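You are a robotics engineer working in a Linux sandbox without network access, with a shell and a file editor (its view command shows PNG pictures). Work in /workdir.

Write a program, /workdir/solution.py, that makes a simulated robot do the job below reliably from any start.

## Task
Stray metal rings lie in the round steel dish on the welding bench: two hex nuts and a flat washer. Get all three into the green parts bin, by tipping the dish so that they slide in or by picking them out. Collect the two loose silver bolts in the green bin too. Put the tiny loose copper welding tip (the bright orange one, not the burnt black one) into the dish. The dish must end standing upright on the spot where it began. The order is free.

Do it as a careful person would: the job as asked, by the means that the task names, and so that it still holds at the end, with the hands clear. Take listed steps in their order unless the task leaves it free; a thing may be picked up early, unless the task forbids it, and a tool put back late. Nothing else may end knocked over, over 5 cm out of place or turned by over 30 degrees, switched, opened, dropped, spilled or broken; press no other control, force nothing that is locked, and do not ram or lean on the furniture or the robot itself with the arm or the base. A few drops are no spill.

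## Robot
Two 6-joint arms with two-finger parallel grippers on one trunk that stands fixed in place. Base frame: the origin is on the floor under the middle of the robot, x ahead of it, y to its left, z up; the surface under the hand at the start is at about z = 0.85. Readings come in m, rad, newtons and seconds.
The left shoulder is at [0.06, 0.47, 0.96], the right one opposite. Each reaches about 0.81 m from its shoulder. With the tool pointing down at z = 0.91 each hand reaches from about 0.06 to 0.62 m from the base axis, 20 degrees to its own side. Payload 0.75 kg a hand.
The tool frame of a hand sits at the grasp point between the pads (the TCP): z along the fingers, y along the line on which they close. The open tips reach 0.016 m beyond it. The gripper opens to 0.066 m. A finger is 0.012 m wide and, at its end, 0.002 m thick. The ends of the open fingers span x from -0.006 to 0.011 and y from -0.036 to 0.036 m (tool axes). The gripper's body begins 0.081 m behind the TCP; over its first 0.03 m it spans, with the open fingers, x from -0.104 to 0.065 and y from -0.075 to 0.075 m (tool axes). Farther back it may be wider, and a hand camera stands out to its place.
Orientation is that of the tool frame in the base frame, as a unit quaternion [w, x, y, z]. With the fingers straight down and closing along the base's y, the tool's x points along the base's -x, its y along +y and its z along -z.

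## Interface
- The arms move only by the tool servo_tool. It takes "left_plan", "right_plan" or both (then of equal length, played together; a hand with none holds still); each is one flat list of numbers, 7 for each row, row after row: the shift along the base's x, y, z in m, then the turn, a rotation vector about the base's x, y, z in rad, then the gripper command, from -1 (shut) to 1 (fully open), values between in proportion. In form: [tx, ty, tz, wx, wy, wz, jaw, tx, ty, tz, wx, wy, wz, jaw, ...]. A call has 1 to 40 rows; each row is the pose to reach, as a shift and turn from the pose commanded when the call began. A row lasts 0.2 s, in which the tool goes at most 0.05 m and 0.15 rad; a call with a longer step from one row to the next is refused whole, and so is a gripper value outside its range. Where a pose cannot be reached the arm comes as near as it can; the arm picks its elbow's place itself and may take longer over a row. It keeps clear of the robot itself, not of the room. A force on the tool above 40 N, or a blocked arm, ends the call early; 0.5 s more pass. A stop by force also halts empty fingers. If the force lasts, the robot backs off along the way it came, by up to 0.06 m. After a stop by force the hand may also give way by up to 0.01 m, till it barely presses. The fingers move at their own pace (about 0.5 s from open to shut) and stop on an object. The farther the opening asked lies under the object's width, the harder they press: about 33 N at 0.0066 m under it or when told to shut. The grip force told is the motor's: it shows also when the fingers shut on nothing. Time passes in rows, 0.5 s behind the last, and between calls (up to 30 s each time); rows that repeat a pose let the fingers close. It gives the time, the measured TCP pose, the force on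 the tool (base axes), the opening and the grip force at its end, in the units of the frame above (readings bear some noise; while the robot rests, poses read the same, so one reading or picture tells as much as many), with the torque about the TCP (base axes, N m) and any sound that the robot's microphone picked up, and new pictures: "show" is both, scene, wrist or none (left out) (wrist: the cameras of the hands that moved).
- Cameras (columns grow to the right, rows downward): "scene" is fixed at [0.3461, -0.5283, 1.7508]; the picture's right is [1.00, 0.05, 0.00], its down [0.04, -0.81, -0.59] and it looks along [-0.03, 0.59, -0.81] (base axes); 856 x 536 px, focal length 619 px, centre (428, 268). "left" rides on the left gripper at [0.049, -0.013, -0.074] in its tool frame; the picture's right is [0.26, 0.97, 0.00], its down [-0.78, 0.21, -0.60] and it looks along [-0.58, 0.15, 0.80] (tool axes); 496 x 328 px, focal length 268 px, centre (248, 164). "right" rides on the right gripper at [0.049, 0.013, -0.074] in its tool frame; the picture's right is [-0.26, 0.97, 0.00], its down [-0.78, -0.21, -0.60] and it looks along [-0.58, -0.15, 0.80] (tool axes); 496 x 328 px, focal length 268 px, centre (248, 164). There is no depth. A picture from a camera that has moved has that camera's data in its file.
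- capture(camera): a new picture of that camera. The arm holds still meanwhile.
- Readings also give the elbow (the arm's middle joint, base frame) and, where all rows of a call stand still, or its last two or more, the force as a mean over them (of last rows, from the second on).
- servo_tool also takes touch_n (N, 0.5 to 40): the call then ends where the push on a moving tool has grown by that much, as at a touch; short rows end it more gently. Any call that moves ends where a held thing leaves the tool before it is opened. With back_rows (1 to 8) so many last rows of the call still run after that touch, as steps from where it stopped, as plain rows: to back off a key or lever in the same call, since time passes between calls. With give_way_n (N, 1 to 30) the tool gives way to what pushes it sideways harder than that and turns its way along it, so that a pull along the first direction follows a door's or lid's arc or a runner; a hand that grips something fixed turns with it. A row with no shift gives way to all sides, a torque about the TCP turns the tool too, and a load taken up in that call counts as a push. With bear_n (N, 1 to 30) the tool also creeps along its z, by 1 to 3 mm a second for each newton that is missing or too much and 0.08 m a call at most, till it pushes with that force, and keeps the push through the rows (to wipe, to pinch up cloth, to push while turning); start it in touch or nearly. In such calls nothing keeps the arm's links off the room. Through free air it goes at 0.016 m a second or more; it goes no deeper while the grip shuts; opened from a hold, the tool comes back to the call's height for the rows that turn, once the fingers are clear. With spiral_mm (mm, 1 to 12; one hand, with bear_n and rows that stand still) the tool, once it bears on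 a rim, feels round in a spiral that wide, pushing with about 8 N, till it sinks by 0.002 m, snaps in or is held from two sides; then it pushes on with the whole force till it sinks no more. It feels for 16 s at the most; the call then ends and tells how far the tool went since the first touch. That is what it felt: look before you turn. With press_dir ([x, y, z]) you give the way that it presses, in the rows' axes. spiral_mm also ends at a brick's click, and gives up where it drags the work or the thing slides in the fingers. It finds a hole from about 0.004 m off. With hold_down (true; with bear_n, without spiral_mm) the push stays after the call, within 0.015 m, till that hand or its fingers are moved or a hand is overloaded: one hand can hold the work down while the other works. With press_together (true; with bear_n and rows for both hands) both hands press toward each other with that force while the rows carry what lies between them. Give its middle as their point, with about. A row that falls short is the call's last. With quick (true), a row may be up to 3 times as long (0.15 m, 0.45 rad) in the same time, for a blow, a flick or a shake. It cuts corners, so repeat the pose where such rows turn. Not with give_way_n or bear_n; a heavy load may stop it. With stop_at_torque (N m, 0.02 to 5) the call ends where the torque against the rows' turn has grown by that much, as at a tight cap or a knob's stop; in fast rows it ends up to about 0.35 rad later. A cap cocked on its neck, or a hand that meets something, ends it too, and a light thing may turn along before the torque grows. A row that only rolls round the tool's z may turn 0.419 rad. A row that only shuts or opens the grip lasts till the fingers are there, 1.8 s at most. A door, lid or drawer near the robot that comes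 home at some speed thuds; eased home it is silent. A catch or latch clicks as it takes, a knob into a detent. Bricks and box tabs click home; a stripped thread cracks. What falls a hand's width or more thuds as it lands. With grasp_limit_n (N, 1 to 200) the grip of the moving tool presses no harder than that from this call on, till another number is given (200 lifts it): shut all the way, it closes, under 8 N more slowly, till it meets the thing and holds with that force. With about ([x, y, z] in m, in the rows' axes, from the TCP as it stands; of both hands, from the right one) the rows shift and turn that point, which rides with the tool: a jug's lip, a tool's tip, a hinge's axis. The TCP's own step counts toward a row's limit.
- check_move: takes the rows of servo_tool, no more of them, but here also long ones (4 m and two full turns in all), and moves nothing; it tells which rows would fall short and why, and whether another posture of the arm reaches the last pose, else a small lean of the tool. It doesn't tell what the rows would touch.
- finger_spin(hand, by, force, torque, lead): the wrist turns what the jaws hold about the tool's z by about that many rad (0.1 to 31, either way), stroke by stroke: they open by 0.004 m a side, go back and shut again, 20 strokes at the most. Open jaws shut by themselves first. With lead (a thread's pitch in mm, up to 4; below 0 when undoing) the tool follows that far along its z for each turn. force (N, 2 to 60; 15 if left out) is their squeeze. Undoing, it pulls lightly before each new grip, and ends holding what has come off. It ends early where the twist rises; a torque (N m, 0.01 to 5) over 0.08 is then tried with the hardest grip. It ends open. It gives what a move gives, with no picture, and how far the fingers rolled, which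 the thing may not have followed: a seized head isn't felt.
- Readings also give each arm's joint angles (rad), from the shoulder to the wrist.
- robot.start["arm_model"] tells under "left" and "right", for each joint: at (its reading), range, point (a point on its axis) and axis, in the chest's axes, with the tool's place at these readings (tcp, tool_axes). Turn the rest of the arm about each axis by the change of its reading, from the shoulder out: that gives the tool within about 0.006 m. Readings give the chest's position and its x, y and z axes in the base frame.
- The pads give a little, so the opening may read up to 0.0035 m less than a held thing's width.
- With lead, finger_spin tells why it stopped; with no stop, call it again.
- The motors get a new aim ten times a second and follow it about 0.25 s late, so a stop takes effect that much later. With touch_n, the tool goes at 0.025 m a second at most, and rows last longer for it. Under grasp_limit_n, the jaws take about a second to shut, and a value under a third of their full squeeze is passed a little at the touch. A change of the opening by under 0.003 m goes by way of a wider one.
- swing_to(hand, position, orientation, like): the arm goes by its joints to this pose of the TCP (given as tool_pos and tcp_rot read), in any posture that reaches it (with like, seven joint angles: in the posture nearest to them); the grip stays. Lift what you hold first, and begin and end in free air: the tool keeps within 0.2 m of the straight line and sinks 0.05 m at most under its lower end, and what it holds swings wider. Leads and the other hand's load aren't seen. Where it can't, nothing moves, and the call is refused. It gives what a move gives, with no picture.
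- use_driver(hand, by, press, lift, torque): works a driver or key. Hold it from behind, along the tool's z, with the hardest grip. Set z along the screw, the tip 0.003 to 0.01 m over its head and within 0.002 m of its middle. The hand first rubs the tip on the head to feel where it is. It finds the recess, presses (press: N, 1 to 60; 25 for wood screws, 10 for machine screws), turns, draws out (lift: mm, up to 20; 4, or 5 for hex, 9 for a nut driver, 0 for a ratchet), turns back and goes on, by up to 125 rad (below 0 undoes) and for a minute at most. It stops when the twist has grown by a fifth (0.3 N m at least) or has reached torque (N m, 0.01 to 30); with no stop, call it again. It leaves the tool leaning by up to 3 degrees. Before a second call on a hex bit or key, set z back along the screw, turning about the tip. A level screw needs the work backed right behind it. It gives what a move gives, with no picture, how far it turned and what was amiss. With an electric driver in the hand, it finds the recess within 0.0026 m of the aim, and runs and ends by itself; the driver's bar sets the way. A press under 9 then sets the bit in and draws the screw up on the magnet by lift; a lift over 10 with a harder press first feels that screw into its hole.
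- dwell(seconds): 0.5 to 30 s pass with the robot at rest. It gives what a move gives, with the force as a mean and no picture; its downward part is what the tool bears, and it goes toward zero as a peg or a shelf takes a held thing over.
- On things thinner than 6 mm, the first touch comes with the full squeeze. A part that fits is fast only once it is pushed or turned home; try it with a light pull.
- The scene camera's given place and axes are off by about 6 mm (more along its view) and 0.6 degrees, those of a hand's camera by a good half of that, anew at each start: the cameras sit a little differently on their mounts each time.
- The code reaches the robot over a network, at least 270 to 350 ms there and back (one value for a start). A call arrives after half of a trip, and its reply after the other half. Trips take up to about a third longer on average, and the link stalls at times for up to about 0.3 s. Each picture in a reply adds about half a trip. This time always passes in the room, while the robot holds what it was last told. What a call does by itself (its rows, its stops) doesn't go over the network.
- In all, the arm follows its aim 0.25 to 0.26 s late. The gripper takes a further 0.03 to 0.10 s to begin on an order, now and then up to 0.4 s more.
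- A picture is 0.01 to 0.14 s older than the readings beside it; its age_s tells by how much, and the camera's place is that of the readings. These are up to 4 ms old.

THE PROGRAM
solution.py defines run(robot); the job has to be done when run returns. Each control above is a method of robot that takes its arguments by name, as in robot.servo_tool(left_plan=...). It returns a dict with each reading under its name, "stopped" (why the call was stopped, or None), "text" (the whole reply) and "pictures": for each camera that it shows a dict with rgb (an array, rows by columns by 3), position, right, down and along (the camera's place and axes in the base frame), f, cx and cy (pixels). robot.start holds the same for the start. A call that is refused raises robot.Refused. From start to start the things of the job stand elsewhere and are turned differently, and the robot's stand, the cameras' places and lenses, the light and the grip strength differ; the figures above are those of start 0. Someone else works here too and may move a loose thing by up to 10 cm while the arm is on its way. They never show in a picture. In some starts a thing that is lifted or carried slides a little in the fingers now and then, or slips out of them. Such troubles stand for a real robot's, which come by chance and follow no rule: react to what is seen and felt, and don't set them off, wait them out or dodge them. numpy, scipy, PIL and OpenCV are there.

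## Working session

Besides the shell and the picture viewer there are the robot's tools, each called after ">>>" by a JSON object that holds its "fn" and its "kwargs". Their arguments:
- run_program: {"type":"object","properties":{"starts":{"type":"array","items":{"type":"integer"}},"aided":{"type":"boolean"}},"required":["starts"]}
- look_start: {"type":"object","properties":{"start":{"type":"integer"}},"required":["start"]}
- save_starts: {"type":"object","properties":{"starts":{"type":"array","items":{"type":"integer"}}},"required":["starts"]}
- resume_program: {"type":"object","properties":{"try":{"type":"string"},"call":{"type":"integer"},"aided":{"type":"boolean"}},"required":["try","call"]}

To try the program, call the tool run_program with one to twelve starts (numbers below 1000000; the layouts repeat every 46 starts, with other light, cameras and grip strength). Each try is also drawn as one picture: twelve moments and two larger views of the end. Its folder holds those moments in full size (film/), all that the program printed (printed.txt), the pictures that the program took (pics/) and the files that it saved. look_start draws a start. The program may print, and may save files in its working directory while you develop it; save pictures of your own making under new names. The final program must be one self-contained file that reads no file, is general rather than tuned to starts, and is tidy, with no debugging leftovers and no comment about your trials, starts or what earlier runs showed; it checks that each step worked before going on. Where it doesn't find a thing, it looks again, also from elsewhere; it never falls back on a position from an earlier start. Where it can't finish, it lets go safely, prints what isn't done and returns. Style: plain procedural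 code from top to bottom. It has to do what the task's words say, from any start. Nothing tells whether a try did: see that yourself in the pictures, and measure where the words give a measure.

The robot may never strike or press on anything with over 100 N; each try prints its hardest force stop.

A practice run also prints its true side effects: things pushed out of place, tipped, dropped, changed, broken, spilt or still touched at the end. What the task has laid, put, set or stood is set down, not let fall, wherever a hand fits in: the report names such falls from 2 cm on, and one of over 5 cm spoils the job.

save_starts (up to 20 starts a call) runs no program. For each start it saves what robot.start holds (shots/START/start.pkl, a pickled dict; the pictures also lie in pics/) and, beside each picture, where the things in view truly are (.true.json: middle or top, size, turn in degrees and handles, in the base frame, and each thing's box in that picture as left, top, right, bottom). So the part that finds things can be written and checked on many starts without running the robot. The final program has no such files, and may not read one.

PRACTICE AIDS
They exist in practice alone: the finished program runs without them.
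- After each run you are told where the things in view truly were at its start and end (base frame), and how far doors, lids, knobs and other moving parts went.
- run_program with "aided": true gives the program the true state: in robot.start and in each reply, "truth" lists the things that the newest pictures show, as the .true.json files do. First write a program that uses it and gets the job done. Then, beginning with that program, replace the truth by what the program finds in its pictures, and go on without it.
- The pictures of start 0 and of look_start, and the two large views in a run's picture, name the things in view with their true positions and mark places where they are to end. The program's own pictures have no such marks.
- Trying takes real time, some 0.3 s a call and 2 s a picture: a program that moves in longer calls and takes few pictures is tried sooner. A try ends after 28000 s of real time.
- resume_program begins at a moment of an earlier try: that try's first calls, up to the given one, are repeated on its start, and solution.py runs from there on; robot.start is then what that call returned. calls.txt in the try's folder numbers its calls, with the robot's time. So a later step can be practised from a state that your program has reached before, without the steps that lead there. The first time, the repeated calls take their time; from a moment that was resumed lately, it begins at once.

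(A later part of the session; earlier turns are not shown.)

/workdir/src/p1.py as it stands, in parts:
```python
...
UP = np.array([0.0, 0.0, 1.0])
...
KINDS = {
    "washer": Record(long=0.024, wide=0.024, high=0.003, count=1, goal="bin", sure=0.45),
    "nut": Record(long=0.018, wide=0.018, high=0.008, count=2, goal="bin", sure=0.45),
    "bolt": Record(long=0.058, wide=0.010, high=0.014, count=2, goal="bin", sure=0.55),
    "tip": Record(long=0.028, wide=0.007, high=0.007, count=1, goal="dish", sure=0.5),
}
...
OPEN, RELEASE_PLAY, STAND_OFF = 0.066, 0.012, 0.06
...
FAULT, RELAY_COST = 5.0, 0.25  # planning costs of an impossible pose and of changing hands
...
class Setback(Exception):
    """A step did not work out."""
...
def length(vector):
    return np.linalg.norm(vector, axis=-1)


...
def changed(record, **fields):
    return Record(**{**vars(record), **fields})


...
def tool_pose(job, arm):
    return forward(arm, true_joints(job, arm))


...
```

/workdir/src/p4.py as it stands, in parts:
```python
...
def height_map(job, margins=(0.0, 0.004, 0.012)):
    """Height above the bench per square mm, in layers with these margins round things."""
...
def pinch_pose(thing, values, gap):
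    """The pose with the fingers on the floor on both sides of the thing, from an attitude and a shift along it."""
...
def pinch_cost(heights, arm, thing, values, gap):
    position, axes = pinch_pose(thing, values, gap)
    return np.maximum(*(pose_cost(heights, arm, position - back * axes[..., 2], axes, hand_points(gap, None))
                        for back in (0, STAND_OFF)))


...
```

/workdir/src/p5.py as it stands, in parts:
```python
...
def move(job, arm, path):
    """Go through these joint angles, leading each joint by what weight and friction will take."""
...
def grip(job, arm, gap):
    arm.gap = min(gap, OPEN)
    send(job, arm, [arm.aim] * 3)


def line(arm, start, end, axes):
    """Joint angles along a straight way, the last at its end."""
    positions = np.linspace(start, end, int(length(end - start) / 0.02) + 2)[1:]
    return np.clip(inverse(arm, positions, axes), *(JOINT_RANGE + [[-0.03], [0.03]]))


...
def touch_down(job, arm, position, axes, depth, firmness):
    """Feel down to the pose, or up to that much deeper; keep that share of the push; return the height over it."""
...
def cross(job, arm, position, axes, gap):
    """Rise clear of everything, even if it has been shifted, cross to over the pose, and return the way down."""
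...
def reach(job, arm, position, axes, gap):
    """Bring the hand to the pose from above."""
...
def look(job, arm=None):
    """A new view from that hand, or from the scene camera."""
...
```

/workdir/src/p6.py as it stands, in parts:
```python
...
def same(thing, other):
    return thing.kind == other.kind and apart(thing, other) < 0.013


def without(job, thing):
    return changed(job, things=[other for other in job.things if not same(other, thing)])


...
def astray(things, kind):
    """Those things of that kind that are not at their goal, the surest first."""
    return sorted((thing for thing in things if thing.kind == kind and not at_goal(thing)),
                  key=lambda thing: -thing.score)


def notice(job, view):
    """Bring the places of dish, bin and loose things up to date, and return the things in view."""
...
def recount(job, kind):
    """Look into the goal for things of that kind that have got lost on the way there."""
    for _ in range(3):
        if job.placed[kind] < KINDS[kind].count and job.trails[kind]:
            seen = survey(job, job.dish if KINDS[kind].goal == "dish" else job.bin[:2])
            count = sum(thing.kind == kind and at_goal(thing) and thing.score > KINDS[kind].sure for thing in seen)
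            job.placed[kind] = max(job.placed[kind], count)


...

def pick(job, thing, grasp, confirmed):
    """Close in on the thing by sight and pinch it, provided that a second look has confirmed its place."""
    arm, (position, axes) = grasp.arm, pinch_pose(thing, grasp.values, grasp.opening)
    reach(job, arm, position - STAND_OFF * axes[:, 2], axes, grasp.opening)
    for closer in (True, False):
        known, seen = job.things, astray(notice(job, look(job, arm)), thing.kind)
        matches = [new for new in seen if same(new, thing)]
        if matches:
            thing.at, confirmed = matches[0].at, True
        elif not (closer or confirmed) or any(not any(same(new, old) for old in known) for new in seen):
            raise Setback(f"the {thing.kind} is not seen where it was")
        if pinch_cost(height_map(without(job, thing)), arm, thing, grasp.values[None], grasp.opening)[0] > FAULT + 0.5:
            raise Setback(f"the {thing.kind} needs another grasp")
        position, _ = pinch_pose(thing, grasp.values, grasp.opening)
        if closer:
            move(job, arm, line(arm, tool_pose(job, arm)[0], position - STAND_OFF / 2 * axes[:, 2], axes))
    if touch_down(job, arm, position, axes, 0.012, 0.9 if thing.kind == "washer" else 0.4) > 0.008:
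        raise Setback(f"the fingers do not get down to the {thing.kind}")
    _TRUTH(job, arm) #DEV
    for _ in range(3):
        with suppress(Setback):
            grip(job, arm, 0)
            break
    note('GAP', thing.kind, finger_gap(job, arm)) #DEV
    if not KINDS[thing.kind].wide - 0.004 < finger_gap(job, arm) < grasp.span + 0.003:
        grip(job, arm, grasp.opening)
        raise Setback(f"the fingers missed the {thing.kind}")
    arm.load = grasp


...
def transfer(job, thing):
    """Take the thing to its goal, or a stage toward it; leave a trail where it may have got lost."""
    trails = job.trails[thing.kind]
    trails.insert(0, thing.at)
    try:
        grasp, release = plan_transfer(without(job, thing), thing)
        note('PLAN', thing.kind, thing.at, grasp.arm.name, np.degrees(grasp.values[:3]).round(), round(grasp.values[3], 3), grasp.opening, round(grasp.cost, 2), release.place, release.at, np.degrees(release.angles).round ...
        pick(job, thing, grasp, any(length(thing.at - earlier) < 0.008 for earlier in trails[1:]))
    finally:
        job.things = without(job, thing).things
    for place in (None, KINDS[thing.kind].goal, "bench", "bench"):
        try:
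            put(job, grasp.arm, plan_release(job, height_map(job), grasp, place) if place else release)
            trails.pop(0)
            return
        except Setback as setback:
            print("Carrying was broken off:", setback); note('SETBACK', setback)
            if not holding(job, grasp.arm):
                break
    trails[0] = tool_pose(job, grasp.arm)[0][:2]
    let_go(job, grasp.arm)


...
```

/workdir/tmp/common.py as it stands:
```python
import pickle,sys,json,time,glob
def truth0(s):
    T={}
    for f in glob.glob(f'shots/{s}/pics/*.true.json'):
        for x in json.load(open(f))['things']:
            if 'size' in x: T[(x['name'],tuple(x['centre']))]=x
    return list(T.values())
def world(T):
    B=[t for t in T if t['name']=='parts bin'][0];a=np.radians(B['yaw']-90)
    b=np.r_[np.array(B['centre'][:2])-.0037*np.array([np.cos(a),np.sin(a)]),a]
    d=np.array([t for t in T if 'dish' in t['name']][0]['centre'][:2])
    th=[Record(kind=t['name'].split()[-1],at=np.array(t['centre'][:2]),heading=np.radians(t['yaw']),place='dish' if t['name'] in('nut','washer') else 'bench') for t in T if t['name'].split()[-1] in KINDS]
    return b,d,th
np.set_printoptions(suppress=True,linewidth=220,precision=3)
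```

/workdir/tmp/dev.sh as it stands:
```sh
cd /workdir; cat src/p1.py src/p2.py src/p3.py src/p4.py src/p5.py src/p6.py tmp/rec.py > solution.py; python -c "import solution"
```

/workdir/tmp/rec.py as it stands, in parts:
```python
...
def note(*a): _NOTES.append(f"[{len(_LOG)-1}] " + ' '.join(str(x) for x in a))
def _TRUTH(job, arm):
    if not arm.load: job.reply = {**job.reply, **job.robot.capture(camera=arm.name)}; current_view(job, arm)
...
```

View /workdir/tmp/v.png

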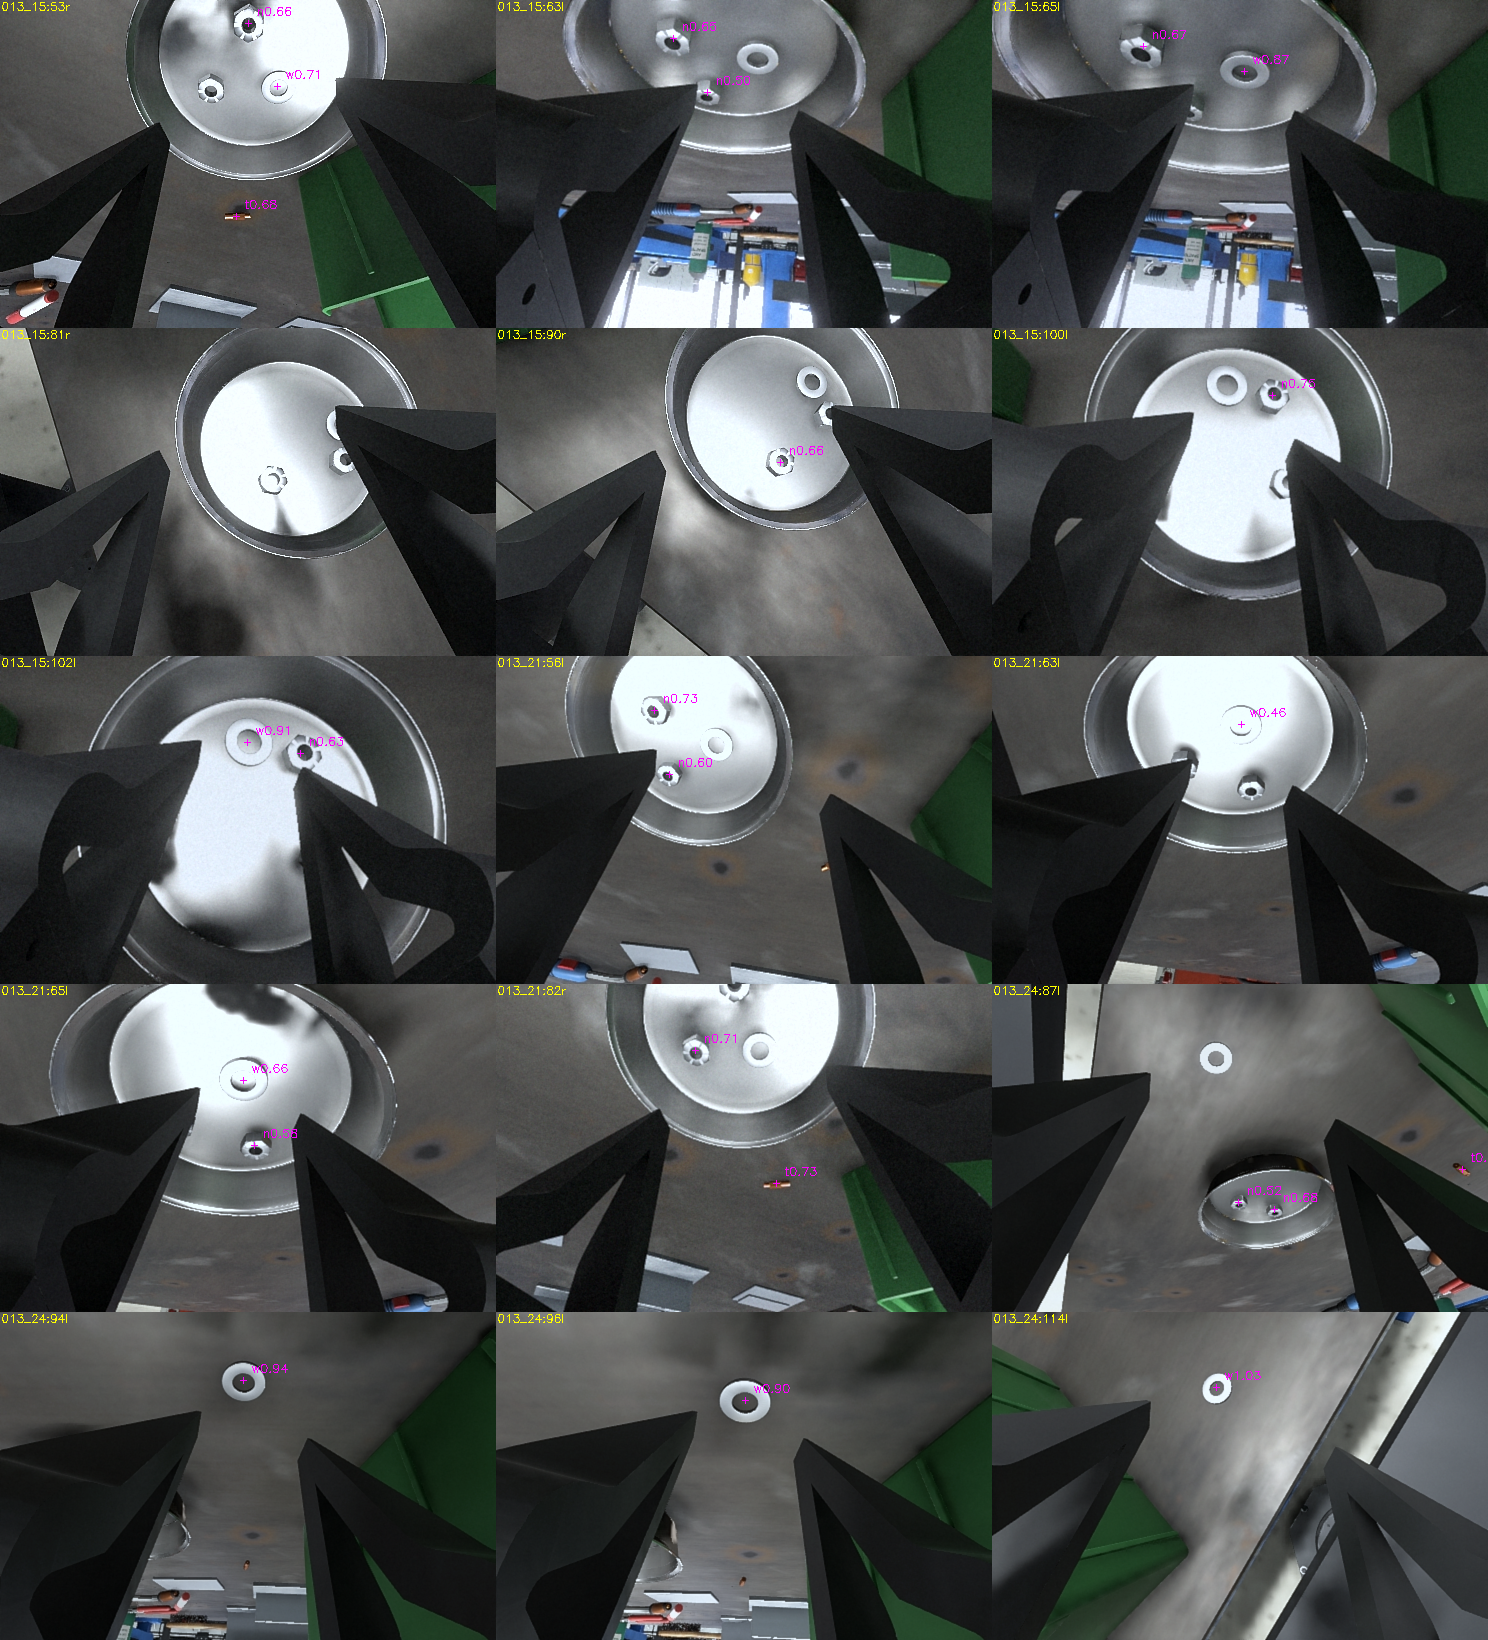

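```bash
cd /workdir; python - <<'E'
def sub(f,a,b):
    s=open(f).read();assert s.count(a)==1,(f,a,s.count(a));open(f,'w').write(s.replace(a,b))
s=open('src/p6.py').read()
old=s[s.index('def pick'):s.index('    for _ in range(3):\n        with suppress(Setback):\n            grip(job, arm, 0)')]
new='''def take_aim(job, thing, grasp, floor_error=0.0):
    """Measure the thing anew from where the hand is, and tell whether it was seen."""
    view = look(job, grasp.arm)
    known, seen = job.things, astray(notice(job, changed(view, origin=view.origin - floor_error * UP)), thing.kind)
    matches = [new for new in seen if same(new, thing)]
    if matches:
        thing.at = matches[0].at
    elif any(not any(same(new, old) for old in known) for new in seen):
        raise Setback(f"the {thing.kind} has been moved")
    return bool(matches)


def close_in(job, thing, grasp, confirmed):
    """Bring the open fingers near the thing, and make sure that a second look has confirmed its place."""
    arm, (position, axes) = grasp.arm, pinch_pose(thing, grasp.values, grasp.opening)
    reach(job, arm, position - STAND_OFF * axes[:, 2], axes, grasp.opening)
    for closer in (True, False):
        confirmed |= take_aim(job, thing, grasp)
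        if pinch_cost(height_map(without(job, thing)), arm, thing, grasp.values[None], grasp.opening)[0] > FAULT + 0.5:
            raise Setback(f"the {thing.kind} needs another grasp")
        if closer:
            position, _ = pinch_pose(thing, grasp.values, grasp.opening)
            move(job, arm, line(arm, tool_pose(job, arm)[0], position - STAND_OFF / 2 * axes[:, 2], axes))
    if not confirmed:
        raise Setback(f"the {thing.kind} is not seen where it was")


def pick(job, thing, grasp):
    """Set the fingers down, once more if the thing is not seen between them, and pinch it."""
    arm, (position, axes) = grasp.arm, pinch_pose(thing, grasp.values, grasp.opening)
    for _ in range(3):
        height = touch_down(job, arm, position, axes, 0.012, 0.9 if thing.kind == "washer" else 0.4)
        if height > 0.008:
            raise Setback(f"the fingers do not get down to the {thing.kind}")
        _b = thing.at #DEV
        _s = take_aim(job, thing, grasp, min(height + 0.001, 0.001))
        position, _ = pinch_pose(thing, grasp.values, grasp.opening)
        aside = (position - tool_pose(job, arm)[0]) @ np.cross(axes[:, 1], UP)
        note('AIM', thing.kind, _s, np.degrees(grasp.values[1]).round(), round(height*1e3, 1), round(aside*1e3, 1), ((thing.at-_b)*1e3).round(1)) #DEV
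        if abs(aside) < 0.12 * max(KINDS[thing.kind].long, 0.025):
            break
'''
open('src/p6.py','w').write(s.replace(old,new))
sub('src/p6.py','        pick(job, thing, grasp, any(length(thing.at - earlier) < 0.008 for earlier in trails[1:]))\n','        close_in(job, thing, grasp, any(length(thing.at - earlier) < 0.008 for earlier in trails[1:]))\n        pick(job, thing, grasp)\n')
sub('src/p6.py','    _TRUTH(job, arm) #DEV\n','')
E
sh tmp/dev.sh
```

```text
(no output)
```

>>> {"fn": "run_program", "kwargs": {"starts": [19,24,15,26,27,28,29,30], "aided": true}}

```text
start 19: the program ran to its end; ended at 915 s after 406 calls; force stops 1, the hardest at 40 N; side effects: none; picture: runs/014_start19/film.png
truly, at the start (base frame, m): washer middle [0.508, -0.18, 0.865], turned -90.0 degrees; parts bin middle [0.539, -0.015, 0.912], turned 101.0 degrees; nut middle [0.532, -0.22, 0.868], turned -90.0 degrees; nut middle [0.484, -0.22, 0.868], turned -90.0 degrees; bolt middle [0.48, 0.226, 0.859], turned -78.0 degrees; bolt middle [0.625, 0.151, 0.859], turned 111.0 degrees; new contact tip middle [0.667, -0.269, 0.853], turned -174.0 degrees; steel parts dish middle [0.508, -0.2, 0.871], turned -90.0 degrees
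truly, at the end (base frame, m): washer middle [0.573, -0.021, 0.855], turned -92.0 degrees; parts bin middle [0.539, -0.015, 0.912], turned 101.0 degrees; nut middle [0.597, -0.052, 0.858], turned -81.0 degrees; nut middle [0.577, 0.046, 0.858], turned 97.0 degrees; bolt middle [0.595, 0.032, 0.859], turned -89.0 degrees; bolt middle [0.486, -0.065, 0.861], turned -56.0 degrees; new contact tip middle [0.509, -0.206, 0.867], turned -179.0 degrees; steel parts dish middle [0.509, -0.199, 0.871], turned -90.0 degrees
truly, parts that move: vice handle turns from 0 (shut) to 8640 (open) degrees: 0 at the start, 0 to 0 on the way, 0 at the end; vice jaw slides from 0 (shut) to 96 (open) mm: 0 at the start, 0 to 0 on the way, 0 at the end; torch trigger slides from 0 (shut) to 4 (open) mm: -0 at the start, -0 to -0 on the way, -0 at the end
Trying again: the nut is not seen where it was

start 24: the program ran to its end; ended at 1022 s after 442 calls; force stops 0; side effects: none; picture: runs/014_start24/film.png
truly, at the start (base frame, m): washer middle [0.413, -0.18, 0.865], turned -90.0 degrees; parts bin middle [0.39, 0.074, 0.912], turned 75.0 degrees; nut middle [0.437, -0.22, 0.868], turned -90.0 degrees; nut middle [0.389, -0.22, 0.868], turned -90.0 degrees; bolt middle [0.454, 0.234, 0.859], turned 85.0 degrees; bolt middle [0.609, 0.247, 0.859], turned -86.0 degrees; new contact tip middle [0.616, -0.089, 0.853], turned -9.0 degrees; steel parts dish middle [0.413, -0.2, 0.871], turned -90.0 degrees; vice jaw middle [0.392, 0.83, 0.912], slid to 0.0 (shut 0.0, open 0.096)
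truly, at the end (base frame, m): washer middle [0.393, 0.084, 0.855], turned -121.0 degrees; parts bin middle [0.39, 0.074, 0.912], turned 75.0 degrees; nut middle [0.395, 0.084, 0.861], turned -174.0 degrees; nut middle [0.378, 0.048, 0.858], turned 134.0 degrees; bolt middle [0.463, 0.072, 0.863], turned 68.0 degrees; bolt middle [0.419, 0.039, 0.863], turned -107.0 degrees; new contact tip middle [0.41, -0.175, 0.867], turned 79.0 degrees; steel parts dish middle [0.415, -0.199, 0.871], turned -93.0 degrees
truly, parts that move: vice jaw slides from 0 (shut) to 96 (open) mm: 0 at the start, 0 to 0 on the way, 0 at the end; turntable speed dial turns from 0 (shut) to 180 (open) degrees: 90 at the start, 90 to 90 on the way, 90 at the end
Trying again: the fingers missed the nut
Trying again: the nut needs another grasp
Trying again: the tip is not seen where it was

start 15: the program ran to its end; ended at 1126 s after 494 calls; force stops 0; side effects: none; picture: runs/014_start15/film.png
truly, at the start (base frame, m): washer middle [0.42, -0.085, 0.865], turned -90.0 degrees; parts bin middle [0.408, 0.097, 0.912], turned 71.0 degrees; nut middle [0.444, -0.125, 0.868], turned -90.0 degrees; nut middle [0.396, -0.125, 0.868], turned -90.0 degrees; bolt middle [0.393, 0.296, 0.859], turned 107.0 degrees; bolt middle [0.417, 0.447, 0.859], turned 24.0 degrees; new contact tip middle [0.572, -0.028, 0.853], turned 122.0 degrees; steel parts dish middle [0.42, -0.105, 0.871], turned -90.0 degrees
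truly, at the end (base frame, m): washer middle [0.427, 0.075, 0.855], turned 150.0 degrees; parts bin middle [0.408, 0.097, 0.912], turned 71.0 degrees; nut middle [0.423, 0.108, 0.858], turned -170.0 degrees; bolt middle [0.459, 0.089, 0.862], turned 67.0 degrees; bolt middle [0.397, 0.112, 0.863], turned -109.0 degrees; new contact tip middle [0.426, -0.104, 0.867], turned 37.0 degrees; steel parts dish middle [0.421, -0.111, 0.871], turned -88.0 degrees; vice handle middle [0.267, 0.88, 0.928], turned to 0.0 degrees (shut 0.0, open 8640.0)
truly, parts that move: vice handle turns from 0 (shut) to 8640 (open) degrees: 0 at the start, 0 to 0 on the way, 0 at the end; vice jaw slides from 0 (shut) to 96 (open) mm: 0 at the start, 0 to 0 on the way, 0 at the end; torch trigger slides from 0 (shut) to 4 (open) mm: -0 at the start, -0 to -0 on the way, -0 at the end
Trying again: the fingers missed the washer
Trying again: the washer is not seen where it was
Carrying was broken off: stopped in row 4 (right hand): the held thing left the tool; the commanded pose is now the measured one
Trying again: the washer is not seen where it was
Trying again: the fingers missed the bolt

start 26: the program ran to its end; ended at 901 s after 397 calls; force stops 1, the hardest at 40 N; side effects: none; picture: runs/014_start26/film.png
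truly, at the start (base frame, m): washer middle [0.422, -0.18, 0.865], turned -90.0 degrees; parts bin middle [0.518, 0.081, 0.912], turned -142.0 degrees; nut middle [0.446, -0.22, 0.868], turned -90.0 degrees; nut middle [0.398, -0.22, 0.868], turned -90.0 degrees; bolt middle [0.254, 0.258, 0.859], turned 5.0 degrees; bolt middle [0.408, 0.292, 0.859], turned -7.0 degrees; new contact tip middle [0.539, -0.128, 0.853], turned -124.0 degrees; steel parts dish middle [0.422, -0.2, 0.871], turned -90.0 degrees; vice jaw middle [0.391, 0.83, 0.912], slid to 0.0 (shut 0.0, open 0.096)
truly, at the end (base frame, m): parts bin middle [0.518, 0.081, 0.912], turned -142.0 degrees; nut middle [0.491, 0.088, 0.861], turned -82.0 degrees; bolt middle [0.545, 0.077, 0.863], turned -142.0 degrees; bolt middle [0.484, 0.119, 0.863], turned 43.0 degrees; new contact tip middle [0.422, -0.185, 0.867], turned 145.0 degrees; steel parts dish middle [0.423, -0.199, 0.871], turned -90.0 degrees
truly, parts that move: vice jaw slides from 0 (shut) to 96 (open) mm: 0 at the start, 0 to 0 on the way, 0 at the end; vice handle turns from 0 (shut) to 8640 (open) degrees: 0 at the start, 0 to 0 on the way, 0 at the end; torch trigger slides from 0 (shut) to 4 (open) mm: -0 at the start, -0 to -0 on the way, -0 at the end

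start 27: the program ran to its end; ended at 621 s after 293 calls; force stops 0; side effects: none; picture: runs/014_start27/film.png
truly, at the start (base frame, m): washer middle [0.37, -0.212, 0.865], turned -90.0 degrees; parts bin middle [0.43, -0.02, 0.912], turned 65.0 degrees; nut middle [0.394, -0.252, 0.868], turned -90.0 degrees; nut middle [0.346, -0.252, 0.868], turned -90.0 degrees; bolt middle [0.263, 0.21, 0.859], turned -29.0 degrees; bolt middle [0.457, 0.327, 0.859], turned 114.0 degrees; new contact tip middle [0.589, -0.23, 0.853], turned 164.0 degrees; steel parts dish middle [0.37, -0.232, 0.871], turned -90.0 degrees
truly, at the end (base frame, m): parts bin middle [0.43, -0.02, 0.912], turned 65.0 degrees; bolt middle [0.469, -0.059, 0.861], turned 66.0 degrees; new contact tip middle [0.371, -0.232, 0.867], turned 130.0 degrees; steel parts dish middle [0.373, -0.228, 0.871], turned -88.0 degrees; vice handle middle [0.217, 0.88, 0.928], turned to 0.0 degrees (shut 0.0, open 8640.0)
truly, parts that move: vice handle turns from 0 (shut) to 8640 (open) degrees: 0 at the start, 0 to 0 on the way, 0 at the end; torch trigger slides from 0 (shut) to 4 (open) mm: -0 at the start, -0 to -0 on the way, -0 at the end
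Trying again: no hand can take the tip from where it lies to the dish

start 28: the program ran to its end; ended at 645 s after 320 calls; force stops 0; side effects: none; picture: runs/014_start28/film.png
truly, at the start (base frame, m): washer middle [0.37, -0.324, 0.865], turned -90.0 degrees; parts bin middle [0.414, -0.107, 0.912], turned -155.0 degrees; nut middle [0.394, -0.364, 0.868], turned -90.0 degrees; nut middle [0.346, -0.364, 0.868], turned -90.0 degrees; bolt middle [0.33, 0.202, 0.859], turned 169.0 degrees; bolt middle [0.414, 0.117, 0.859], turned -84.0 degrees; new contact tip middle [0.585, -0.291, 0.853], turned 36.0 degrees; steel parts dish middle [0.37, -0.344, 0.871], turned -90.0 degrees; vice jaw middle [0.391, 0.83, 0.912], slid to 0.0 (shut 0.0, open 0.096)
truly, at the end (base frame, m): parts bin middle [0.414, -0.107, 0.912], turned -155.0 degrees; bolt middle [0.392, -0.086, 0.861], turned -130.0 degrees; bolt middle [0.394, -0.052, 0.866], turned -159.0 degrees; new contact tip middle [0.367, -0.343, 0.867], turned 92.0 degrees; steel parts dish middle [0.369, -0.345, 0.871], turned -90.0 degrees
truly, parts that move: vice jaw slides from 0 (shut) to 96 (open) mm: 0 at the start, 0 to 0 on the way, 0 at the end; torch trigger slides from 0 (shut) to 4 (open) mm: -0 at the start, -0 to -0 on the way, -0 at the end
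Trying again: the tip has been moved

start 29: the program ran to its end; ended at 1109 s after 493 calls; force stops 0; side effects: none; picture: runs/014_start29/film.png
truly, at the start (base frame, m): washer middle [0.404, -0.18, 0.865], turned -90.0 degrees; parts bin middle [0.469, 0.035, 0.912], turned 106.0 degrees; nut middle [0.428, -0.22, 0.868], turned -90.0 degrees; nut middle [0.38, -0.22, 0.868], turned -90.0 degrees; bolt middle [0.295, 0.172, 0.859], turned -68.0 degrees; bolt middle [0.365, 0.268, 0.859], turned -66.0 degrees; new contact tip middle [0.606, -0.237, 0.853], turned -25.0 degrees; steel parts dish middle [0.404, -0.2, 0.871], turned -90.0 degrees; vice handle middle [0.217, 0.83, 0.928], turned to 0.0 degrees (shut 0.0, open 8640.0); vice jaw middle [0.391, 0.83, 0.912], slid to 0.0 (shut 0.0, open 0.096)
truly, at the end (base frame, m): parts bin middle [0.469, 0.035, 0.912], turned 106.0 degrees; nut middle [0.503, 0.098, 0.862], turned -80.0 degrees; nut middle [0.492, 0.078, 0.858], turned 2.0 degrees; bolt middle [0.48, 0.041, 0.861], turned 89.0 degrees; bolt middle [0.496, 0.017, 0.863], turned 98.0 degrees; new contact tip middle [0.405, -0.203, 0.867], turned 132.0 degrees; steel parts dish middle [0.405, -0.199, 0.871], turned -90.0 degrees; vice handle middle [0.217, 0.83, 0.928], turned to 0.0 degrees (shut 0.0, open 8640.0); vice jaw middle [0.391, 0.83, 0.912], slid to 0.0 (shut 0.0, open 0.096)
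truly, parts that move: vice handle turns from 0 (shut) to 8640 (open) degrees: 0 at the start, 0 to 0 on the way, 0 at the end; vice jaw slides from 0 (shut) to 96 (open) mm: 0 at the start, 0 to 0 on the way, 0 at the end; torch trigger slides from 0 (shut) to 4 (open) mm: -0 at the start, -0 to -0 on the way, -0 at the end
Carrying was broken off: stopped in row 6 (left hand): the held thing left the tool; the commanded pose is now the measured one
Trying again: the fingers missed the bolt
Trying again: no hand can take the bolt from where it lies to the bin
Carrying was broken off: stopped in row 9 (left hand): the held thing left the tool; the commanded pose is now the measured one
Trying again: no hand can take the bolt from where it lies to the bin
Trying again: the tip is not seen where it was

start 30: the program ran to its end; ended at 774 s after 362 calls; force stops 1, the hardest at 40 N; side effects: none; picture: runs/014_start30/film.png
truly, at the start (base frame, m): washer middle [0.37, -0.049, 0.865], turned -90.0 degrees; parts bin middle [0.399, 0.236, 0.912], turned 132.0 degrees; nut middle [0.394, -0.089, 0.868], turned -90.0 degrees; nut middle [0.346, -0.089, 0.868], turned -90.0 degrees; bolt middle [0.294, 0.454, 0.859], turned -35.0 degrees; bolt middle [0.453, 0.492, 0.859], turned 12.0 degrees; new contact tip middle [0.523, -0.024, 0.853], turned -78.0 degrees; steel parts dish middle [0.37, -0.069, 0.871], turned -90.0 degrees
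truly, at the end (base frame, m): parts bin middle [0.399, 0.236, 0.912], turned 132.0 degrees; new contact tip middle [0.37, -0.072, 0.867], turned -128.0 degrees; steel parts dish middle [0.372, -0.071, 0.871], turned -92.0 degrees; vice handle middle [0.217, 0.88, 0.928], turned to 0.0 degrees (shut 0.0, open 8640.0)
truly, parts that move: vice handle turns from 0 (shut) to 8640 (open) degrees: 0 at the start, 0 to 0 on the way, 0 at the end; vice jaw slides from 0 (shut) to 96 (open) mm: 0 at the start, 0 to 0 on the way, 0 at the end; turntable speed dial turns from 0 (shut) to 180 (open) degrees: 90 at the start, 90 to 90 on the way, 90 at the end
Trying again: the fingers missed the nut
```

```bash
cd /workdir; python tmp/rep.py 'runs/014*'; grep "HOME\|EDGE" runs/014*/notes.txt; grep AIM runs/014*/notes.txt | sort -k3,3 -s
```

```text
== runs/014_start15 calls 495 views 23 plans 12 miss [1.9 3.5 6.8] binchk min 141 worst [192   3] ['[0.87, 1.88]']
  55 PLAN washer [ 0.4235 -0.09 ] left [-25. -34. 3.] 0.0 0.038 0.25 bin [0.4228 0.0479] [-108. -21. 2.] 0.003 0.04
  80 SETBACK the fingers missed the washer | TOUCH 0.012 [ 0.4 -2.1 -2.4] 6.3 rot [ 0.2 -0.5 -0.4] GAP washer 0.0
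  80    truth dish moved [ 1. -7.  0.] to [ 0.421 -0.112  0.871]
  104 SETBACK the washer is not seen where it was
  138 SETBACK stopped in row 4 (right hand): the held thing left the tool; the commanded pose is now the measured one
  161 SETBACK the washer is not seen where it was
  169 PLAN washer [ 0.4715 -0.097 ] right [ 30. -19. 1.] 0.0 0.038 0.3 bench [ 0.334 -0.051] [ 11. -49. -15.] 0.009 0.31
  332 PLAN bolt [0.4219 0.4506] left [-154. 1. -0.] -0.0 0.038 0.05 bin [0.4718 0.0706] [-109. -1. 0.] 0.001 0.06
  336    truth bolt moved [-56.   5.   0.] to [0.361 0.452 0.859]
  348 SETBACK the fingers missed the bolt | TOUCH 0.012 [ 0.5 1.5 -2.3] 3.3 rot [-0.3 0.4 0.2] GAP bolt 0.0
== runs/014_start19 calls 407 views 19 plans 9 miss [1.5 2.9 5.4] binchk min 164 worst [215   0] ['[0.92, 1.75]']
  56 PLAN washer [ 0.5015 -0.1785] right [-81. 3. 0.] 0.0 0.038 0.05 bin [ 0.5654 -0.0179] [-84. 12. 27.] 0.033 0.71
  139 PLAN nut [ 0.3274 -0.2747] right [-130. 2. 0.] 0.0 0.033 0.07 bin [ 0.5791 -0.0304] [-78. -1. 37.] 0.04 0.75
  182 PLAN nut [ 0.479 -0.2175] right [38. 13. 1.] 0.0 0.033 0.07 bin [ 0.5685 -0.0204] [-85. 12. 28.] 0.033 0.69
  191 SETBACK the nut is not seen where it was
  241 PLAN bolt [0.6212 0.147 ] left [-60. -23. 1.] 0.003 0.038 0.11 bin [ 0.4821 -0.0149] [102. 24. -0.] 0.054 1.13
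  319 PLAN bolt [ 0.3495 -0.1975] right [-172. 1. 0.] -0.0 0.038 0.05 bin [0.5742 0.024 ] [ 94. -20. -37.] 0.024 0.45
  338 !! servo_tool stopped in row 1 (right hand): the force on the tool passed its limit at 40 N (the rea
== runs/014_start24 calls 443 views 21 plans 11 miss [1.7 3.1 5. ] binchk min 83 worst [182   0] ['[0.92, 1.98]']
  128 PLAN nut [ 0.439 -0.2305] right [-47. -5. 0.] 0.0 0.033 0.05 bench [ 0.283 -0.0789] [-10. -3. 0.] 0.0 0.09
  132    truth nut moved [-48.  30.   0.] to [ 0.389 -0.19   0.868]
  145 SETBACK the fingers missed the nut | TOUCH 0.012 [ 0.8 0.1 -4.5] 2.0 rot [-0.1 -0.2 -0.1] GAP nut 0.0
  164 SETBACK the nut needs another grasp
  174 PLAN nut [ 0.3885 -0.188 ] right [-38. -6. 1.] 0.0 0.033 0.15 bin [0.4024 0.0784] [-106. 19. 4.] 0.02 0.46
  231    truth dish moved [3. 0. 0.] to [ 0.416 -0.2    0.871]
  294    truth nut moved [  18.   30. -165.] to [0.395 0.084 0.861]
  393 SETBACK the tip is not seen where it was
== runs/014_start26 calls 398 views 19 plans 9 miss [2.2 3.9 5.9] binchk min 194 worst [212   0] ['[0.84, 1.71]']
  105 !! servo_tool stopped in row 1 (left hand): the force on the tool passed its limit at 40 N (the read
== runs/014_start27 calls 294 views 18 plans 6 miss [1.1 2.3 5.9] binchk min 43 worst [153   0] ['[0.76, 1.62]']
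  144    truth dish moved [3. 4. 0.] to [ 0.373 -0.228  0.871]
  282 SETBACK no hand can take the tip from where it lies to the dish
== runs/014_start28 calls 321 views 17 plans 7 miss [1.2 2.1 4.7] binchk min 172 worst [221   0] ['[0.94, 1.87]']
  265    truth tip moved [-56. -21.   0.] to [ 0.529 -0.312  0.853]
  266 SETBACK the tip has been moved
== runs/014_start29 calls 494 views 29 plans 11 miss [1.3 3.1 6.3] binchk min 48 worst [106  10] ['[0.79, 1.57]']
  119 SETBACK stopped in row 6 (left hand): the held thing left the tool; the commanded pose is now the measured one
  279 PLAN bolt [0.2971 0.1697] left [111. 1. 0.] 0.001 0.038 0.05 bin [0.4529 0.0364] [103. 3. -1.] 0.004 0.11
  288    truth bolt moved [80.  4.  0.] to [0.375 0.176 0.859]
  289    truth bolt moved [15.  0.  0.] to [0.39  0.176 0.859]
  300 SETBACK the fingers missed the bolt | TOUCH 0.012 [-0.3 0.6 -3. ] 2.0 rot [0. 0.1 0.1] GAP bolt 0.0
  307 SETBACK no hand can take the bolt from where it lies to the bin
  315 move right 1 miss [ -0.2 3.9 -20.5] lag [ 3. -44. -8. -8. 5. -2.] [1 1 0 0 1 0] [4.0, 17.0, 0.6] 0.066
  375 SETBACK stopped in row 9 (left hand): the held thing left the tool; the commanded pose is now the measured one
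  387 PLAN bolt [0.4025 0.1478] left [-71. -18. 0.] -0.001 0.038 0.2 bin [0.4736 0.0432] [107. 5. -13.] 0.015 0.38
  431 SETBACK no hand can take the bolt from where it lies to the bin
  483 SETBACK the tip is not seen where it was
== runs/014_start30 calls 363 views 21 plans 7 miss [2.2 3.8 6.3] binchk min 154 worst [190   0] ['[0.86, 1.54]']
  93 PLAN nut [ 0.389 -0.0925] left [-58. -22. -1.] 0.0 0.033 0.06 bin [0.4099 0.1956] [-49. -19. -7.] 0.002 0.02
  102    truth nut moved [-33.  40.   0.] to [ 0.361 -0.049  0.868]
  114 SETBACK the fingers missed the nut | TOUCH 0.012 [ 1.1 0.2 -1. ] 5.1 rot [ 0.1 -0.2 -0.5] GAP nut 0.0
  143    truth dish moved [ 3. -2.  0.] to [ 0.373 -0.071  0.871]
  259 !! servo_tool stopped in row 1 (left hand): the force on the tool passed its limit at 40 N (the read
runs/014_start15/notes.txt:[42] EDGE 0.28200000000000014
runs/014_start15/notes.txt:[492] HOME [ 0.427 -0.11 ] [ 0.4285 -0.1145]
runs/014_start19/notes.txt:[43] EDGE 0.27400000000000013
runs/014_start19/notes.txt:[403] HOME [ 0.499 -0.2  ] [ 0.5065 -0.197 ]
runs/014_start24/notes.txt:[42] EDGE 0.23400000000000012
runs/014_start24/notes.txt:[440] HOME [ 0.4165 -0.2165] [ 0.4165 -0.2075]
runs/014_start26/notes.txt:[41] EDGE 0.23400000000000012
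runs/014_start26/notes.txt:[395] HOME [ 0.421 -0.2  ] [ 0.4285 -0.1985]
runs/014_start27/notes.txt:[42] EDGE 0.2200000000000001
runs/014_start27/notes.txt:[290] HOME [ 0.361 -0.236] [ 0.367 -0.23 ]
runs/014_start28/notes.txt:[40] EDGE 0.22600000000000012
runs/014_start28/notes.txt:[317] HOME [ 0.367  -0.3455] [ 0.3685 -0.347 ]
runs/014_start29/notes.txt:[42] EDGE 0.22600000000000012
runs/014_start29/notes.txt:[490] HOME [ 0.397  -0.2075] [ 0.3985 -0.2045]
runs/014_start30/notes.txt:[41] EDGE 0.22200000000000011
runs/014_start30/notes.txt:[359] HOME [ 0.3625 -0.068 ] [ 0.37  -0.074]
runs/014_start15/notes.txt:[346] AIM bolt False 1.0 -2.3 0.8 [0. 0.]
runs/014_start15/notes.txt:[374] AIM bolt True 2.0 -2.7 1.4 [0.5 1.2]
runs/014_start15/notes.txt:[409] AIM bolt True 1.0 -1.8 -0.4 [0.2 0.6]
runs/014_start19/notes.txt:[258] AIM bolt True -23.0 -0.4 -6.4 [-1.6  6.2]
runs/014_start19/notes.txt:[297] AIM bolt True -0.0 -0.4 -2.3 [ 0.8 -1.6]
runs/014_start19/notes.txt:[337] AIM bolt True 1.0 -2.8 1.2 [-1.3  0.5]
runs/014_start24/notes.txt:[318] AIM bolt False -14.0 -5.7 -1.2 [0. 0.]
runs/014_start24/notes.txt:[360] AIM bolt True 0.0 -5.3 3.4 [-0.8  2.6]
runs/014_start26/notes.txt:[298] AIM bolt True 1.0 -2.1 1.4 [-1.5  0.2]
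runs/014_start26/notes.txt:[332] AIM bolt True 1.0 -2.6 0.1 [0.2 0.7]
runs/014_start27/notes.txt:[175] AIM bolt True 0.0 -0.4 0.0 [2. 0.]
runs/014_start27/notes.txt:[213] AIM bolt True 1.0 -0.9 0.3 [-0.3  0.9]
runs/014_start28/notes.txt:[199] AIM bolt True 1.0 -1.9 1.1 [-0.1  0.5]
runs/014_start28/notes.txt:[232] AIM bolt True 1.0 -2.5 -0.5 [0.2 1.4]
runs/014_start29/notes.txt:[259] AIM bolt True 1.0 -2.2 0.4 [0.4 1.1]
runs/014_start29/notes.txt:[298] AIM bolt False 1.0 -3.0 -0.7 [0. 0.]
runs/014_start29/notes.txt:[373] AIM bolt True -9.0 -2.6 1.4 [ 1.5 -1.5]
runs/014_start29/notes.txt:[408] AIM bolt True -18.0 -2.7 0.4 [ 0.3 -0.9]
runs/014_start30/notes.txt:[221] AIM bolt True 1.0 -4.2 0.9 [-0.7 -0.3]
runs/014_start30/notes.txt:[258] AIM bolt True 1.0 -1.5 0.1 [-0.3  0.4]
runs/014_start15/notes.txt:[270] AIM nut True -34.0 -2.6 -0.3 [ 1. -3.]
runs/014_start15/notes.txt:[311] AIM nut True 46.0 -3.0 0.6 [ 0.5 -0.5]
runs/014_start19/notes.txt:[114] AIM nut True 0.0 -2.6 0.6 [0. 0.]
runs/014_start19/notes.txt:[159] AIM nut True 2.0 -2.2 -0.5 [-0.5  0.3]
runs/014_start19/notes.txt:[217] AIM nut True -4.0 -2.8 0.2 [ 0. -1.]
runs/014_start24/notes.txt:[143] AIM nut False -5.0 -4.5 -0.3 [0. 0.]
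runs/014_start24/notes.txt:[194] AIM nut True -6.0 -4.6 1.0 [ 0. -2.]
runs/014_start24/notes.txt:[232] AIM nut True -4.0 -4.3 2.1 [-0.5 -2. ]
runs/014_start24/notes.txt:[276] AIM nut True 12.0 -6.7 1.1 [-1.2  0.2]
runs/014_start26/notes.txt:[141] AIM nut True 0.0 -2.1 0.4 [0. 0.]
runs/014_start26/notes.txt:[181] AIM nut True 0.0 -3.3 1.8 [-1.5  0.3]
runs/014_start26/notes.txt:[219] AIM nut True 11.0 -3.0 0.9 [ 1.5 -0.5]
runs/014_start26/notes.txt:[260] AIM nut True 0.0 -2.8 0.3 [-1.1  0.5]
runs/014_start27/notes.txt:[105] AIM nut True 11.0 -3.5 -0.6 [ 0.5 -1. ]
runs/014_start27/notes.txt:[143] AIM nut True -3.0 -3.0 -0.3 [ 0.  -0.5]
runs/014_start28/notes.txt:[116] AIM nut True 0.0 -4.1 1.3 [-0.5  0.5]
runs/014_start28/notes.txt:[158] AIM nut True 1.0 -4.1 0.7 [1. 0.]
runs/014_start29/notes.txt:[186] AIM nut True 1.0 -3.5 1.5 [-0.5  0.5]
runs/014_start29/notes.txt:[223] AIM nut True 8.0 -3.4 -0.7 [-0.5  0. ]
runs/014_start30/notes.txt:[112] AIM nut False -22.0 -1.0 -0.5 [0. 0.]
runs/014_start30/notes.txt:[142] AIM nut True 9.0 -0.2 -0.4 [ 1.  -0.5]
runs/014_start30/notes.txt:[179] AIM nut True -17.0 0.4 -2.7 [1.  1.5]
runs/014_start15/notes.txt:[453] AIM tip True -41.0 -0.8 -4.9 [-1.3 -4.1]
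runs/014_start15/notes.txt:[462] AIM tip True -41.0 -1.4 4.6 [1.8 2.5]
runs/014_start15/notes.txt:[472] AIM tip True -41.0 -1.3 1.1 [-0.3  1.6]
runs/014_start19/notes.txt:[378] AIM tip True 17.0 -3.6 -1.9 [1.8 2. ]
runs/014_start24/notes.txt:[418] AIM tip True -30.0 -1.1 -2.1 [-1.2  0.5]
runs/014_start26/notes.txt:[372] AIM tip True 9.0 -2.9 2.6 [-1.2 -0.1]
runs/014_start27/notes.txt:[257] AIM tip True 2.0 -4.1 1.0 [-1.6  0.4]
runs/014_start28/notes.txt:[293] AIM tip True -7.0 -4.3 0.6 [0.7 0.8]
runs/014_start29/notes.txt:[453] AIM tip True 6.0 -5.6 1.1 [-0.9  2. ]
runs/014_start30/notes.txt:[316] AIM tip True -23.0 -3.4 4.4 [0.4 5.3]
runs/014_start30/notes.txt:[326] AIM tip True -23.0 -4.4 0.2 [0.8 1.1]
runs/014_start15/notes.txt:[78] AIM washer True -34.0 -2.4 0.5 [2. 0.]
runs/014_start15/notes.txt:[136] AIM washer True -17.0 -2.8 2.1 [3. 1.]
runs/014_start15/notes.txt:[186] AIM washer True -19.0 -1.5 -2.8 [0.  0.5]
runs/014_start15/notes.txt:[228] AIM washer True 9.0 -2.4 -0.4 [0.6 0.3]
runs/014_start19/notes.txt:[74] AIM washer True 3.0 -2.0 0.1 [0. 0.]
runs/014_start24/notes.txt:[63] AIM washer True -0.0 -4.2 1.9 [ 0.  -2.5]
runs/014_start24/notes.txt:[106] AIM washer True 13.0 -6.3 -0.4 [-0.3 -0. ]
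runs/014_start26/notes.txt:[62] AIM washer True 0.0 -1.9 -0.6 [0.  0.5]
runs/014_start26/notes.txt:[104] AIM washer True 0.0 -3.2 0.1 [-0.3  0.8]
runs/014_start27/notes.txt:[66] AIM washer True -0.0 -2.5 0.7 [ 0.  -0.5]
runs/014_start28/notes.txt:[73] AIM washer True 0.0 -4.0 1.0 [0.  0.5]
runs/014_start29/notes.txt:[73] AIM washer True -0.0 -3.3 0.0 [-0.5 -0.5]
runs/014_start29/notes.txt:[117] AIM washer True 5.0 -3.8 0.7 [0.  0.7]
runs/014_start29/notes.txt:[149] AIM washer True -10.0 -5.0 2.5 [2.5 0.4]
runs/014_start30/notes.txt:[73] AIM washer True -11.0 0.0 -2.1 [-1.  0.]
```

```bash
cd /workdir; sed -i 's/r.(\\w+) (bench|dish|bin) \\\[(.\*?)/r'"'"'(\\w+) (bench|dish|bin) \\[([^\\]]*)/' tmp/show.py; grep -n findall tmp/show.py; python tmp/show.py 014_27:275-290 014_29:420-435 014_29:470-490 014_24:380-395 014_19:182-192| cut -c1-200; grep -A3 "^\[27[0-9]\] SEEN" runs/014_start27/notes.txt | cut -c1-250;  grep "^\[4[2-9][0-9]\] \(SEEN\|PLAN\)" runs/014_start29/notes.txt | cut -c1-250; grep -B6 -A3 "^\[315\]" runs/014_start29/notes.txt | cut -c1-200
```

```text
16:                    for k,pl,at,sc in re.findall(r'(\w+) (bench|dish|bin) \[([^\]]*)\] ([\d.]+)',l):
014_start27 [282] SEEN right dish None tip bench [ 0.794 -0.2  ] 0.52
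014_start27 [290] SEEN right dish [ 0.367 -0.23 ] tip dish [ 0.364 -0.232] 0.94
014_start29 [431] SEEN right dish None tip bench [ 0.774 -0.256] 0.51; bolt bench [ 0.791 -0.269] 0.43
014_start29 [434] SEEN right dish None tip bench [ 0.598 -0.247] 0.90; tip bench [ 0.805 -0.265] 0.59
014_start29 [475] SEEN right dish None tip bench [ 0.774 -0.256] 0.51
014_start29 [481] SEEN right dish None 
014_start29 [483] SEEN right dish None 
014_start29 [490] SEEN right dish [ 0.3985 -0.2045] tip dish [ 0.4   -0.207] 0.83
014_start24 [383] SEEN right dish None tip bench [ 0.62  -0.102] 0.92
014_start24 [391] SEEN right dish None 
014_start24 [393] SEEN right dish None 
014_start19 [182] SEEN right dish [ 0.5065 -0.197 ] nut dish [ 0.479 -0.218] 0.70
014_start19 [189] SEEN right dish [ 0.5065 -0.1985] 
014_start19 [191] SEEN right dish [ 0.5065 -0.1985] 
[275] SEEN None dish [ 0.3685 -0.233 ] tip dish [ 0.369 -0.234] 0.89; tip bench [ 0.784 -0.186] 0.57
[275] VIEW right [ 0.7844 -0.1862] 0.2 0.08
[275] travel right [ 0.721 -0.206  0.963] top 1.015 t 575.7
[278]    move right 1 miss [-0.6 -0.  -0.1] lag [  2.  -9. -11.   1. -11.  -4.] [1 1 0 0 0 0] [-28.4, -13.1, -5.5] 0.0659
[427] SEEN None dish [ 0.3955 -0.2075] tip bench [ 0.597 -0.245] 0.83; bolt bench [ 0.799 -0.268] 0.73; nut bin [0.497 0.086] 0.33
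[431] SEEN right dish None tip bench [ 0.774 -0.256] 0.51; bolt bench [ 0.791 -0.269] 0.43
[434] SEEN right dish None tip bench [ 0.598 -0.247] 0.90; tip bench [ 0.805 -0.265] 0.59
[434] PLAN tip [ 0.5984 -0.2472] right [156.   6.  -0.] 0.0 0.034 0.05 dish [ 0.4015 -0.2076] [-48.   5.   1.] 0.0 0.03
[440] SEEN right dish None tip bench [ 0.601 -0.247] 0.86
[442] SEEN right dish None tip bench [ 0.601 -0.248] 0.87
[453] SEEN right dish None tip bench [ 0.6   -0.246] 0.79
[471] SEEN None dish [ 0.4015 -0.2045] tip dish [ 0.399 -0.21 ] 0.76; bolt bench [ 0.799 -0.268] 0.72; nut bin [0.497 0.086] 0.33
[475] SEEN right dish None tip bench [ 0.774 -0.256] 0.51
[475] PLAN tip [ 0.7737 -0.2564] right [ 28. -52.  -1.] 0.0 0.038 0.78 dish [ 0.4171 -0.2008] [25.  1. -1.] 0.001 0.08
[481] SEEN right dish None 
[483] SEEN right dish None 
[490] SEEN right dish [ 0.3985 -0.2045] tip dish [ 0.4   -0.207] 0.83
[307] travel right [ 0.726 -0.275  0.955] top 0.91 t 688.4
[310]    move right 1 miss [-0.9  0.4 -1.8] lag [ -4. -53.  -5.   2.  -2.   7.] [0 0 1 1 0 1] [19.2, 5.7, -3.0] 0.066
[311] SEEN right dish None 
[311] VIEW right [0.2971 0.1697] 0.2 0.1
[311] travel right [0.25  0.147 0.96 ] top 1.06 t 705.2
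[312]    move right 6 miss [ 0.9 -2.8  2.9] lag [ -1. -48. -15.   6.   7.  -5.] [0 0 0 0 1 1] [16.9, 3.7, -0.7] 0.066
[315]    move right 1 miss [ -0.2   3.9 -20.5] lag [  3. -44.  -8.  -8.   5.  -2.] [1 1 0 0 1 0] [4.0, 17.0, 0.6] 0.066
[316] BINCHECK 140 0
[318]    move right 5 miss [-0.6 -1.2  0.4] lag [  1.   1. -16.   3.   2.  -3.] [1 1 1 0 0 1] [-0.6, -1.8, 4.1] 0.066
[319] SEEN right dish None 
```

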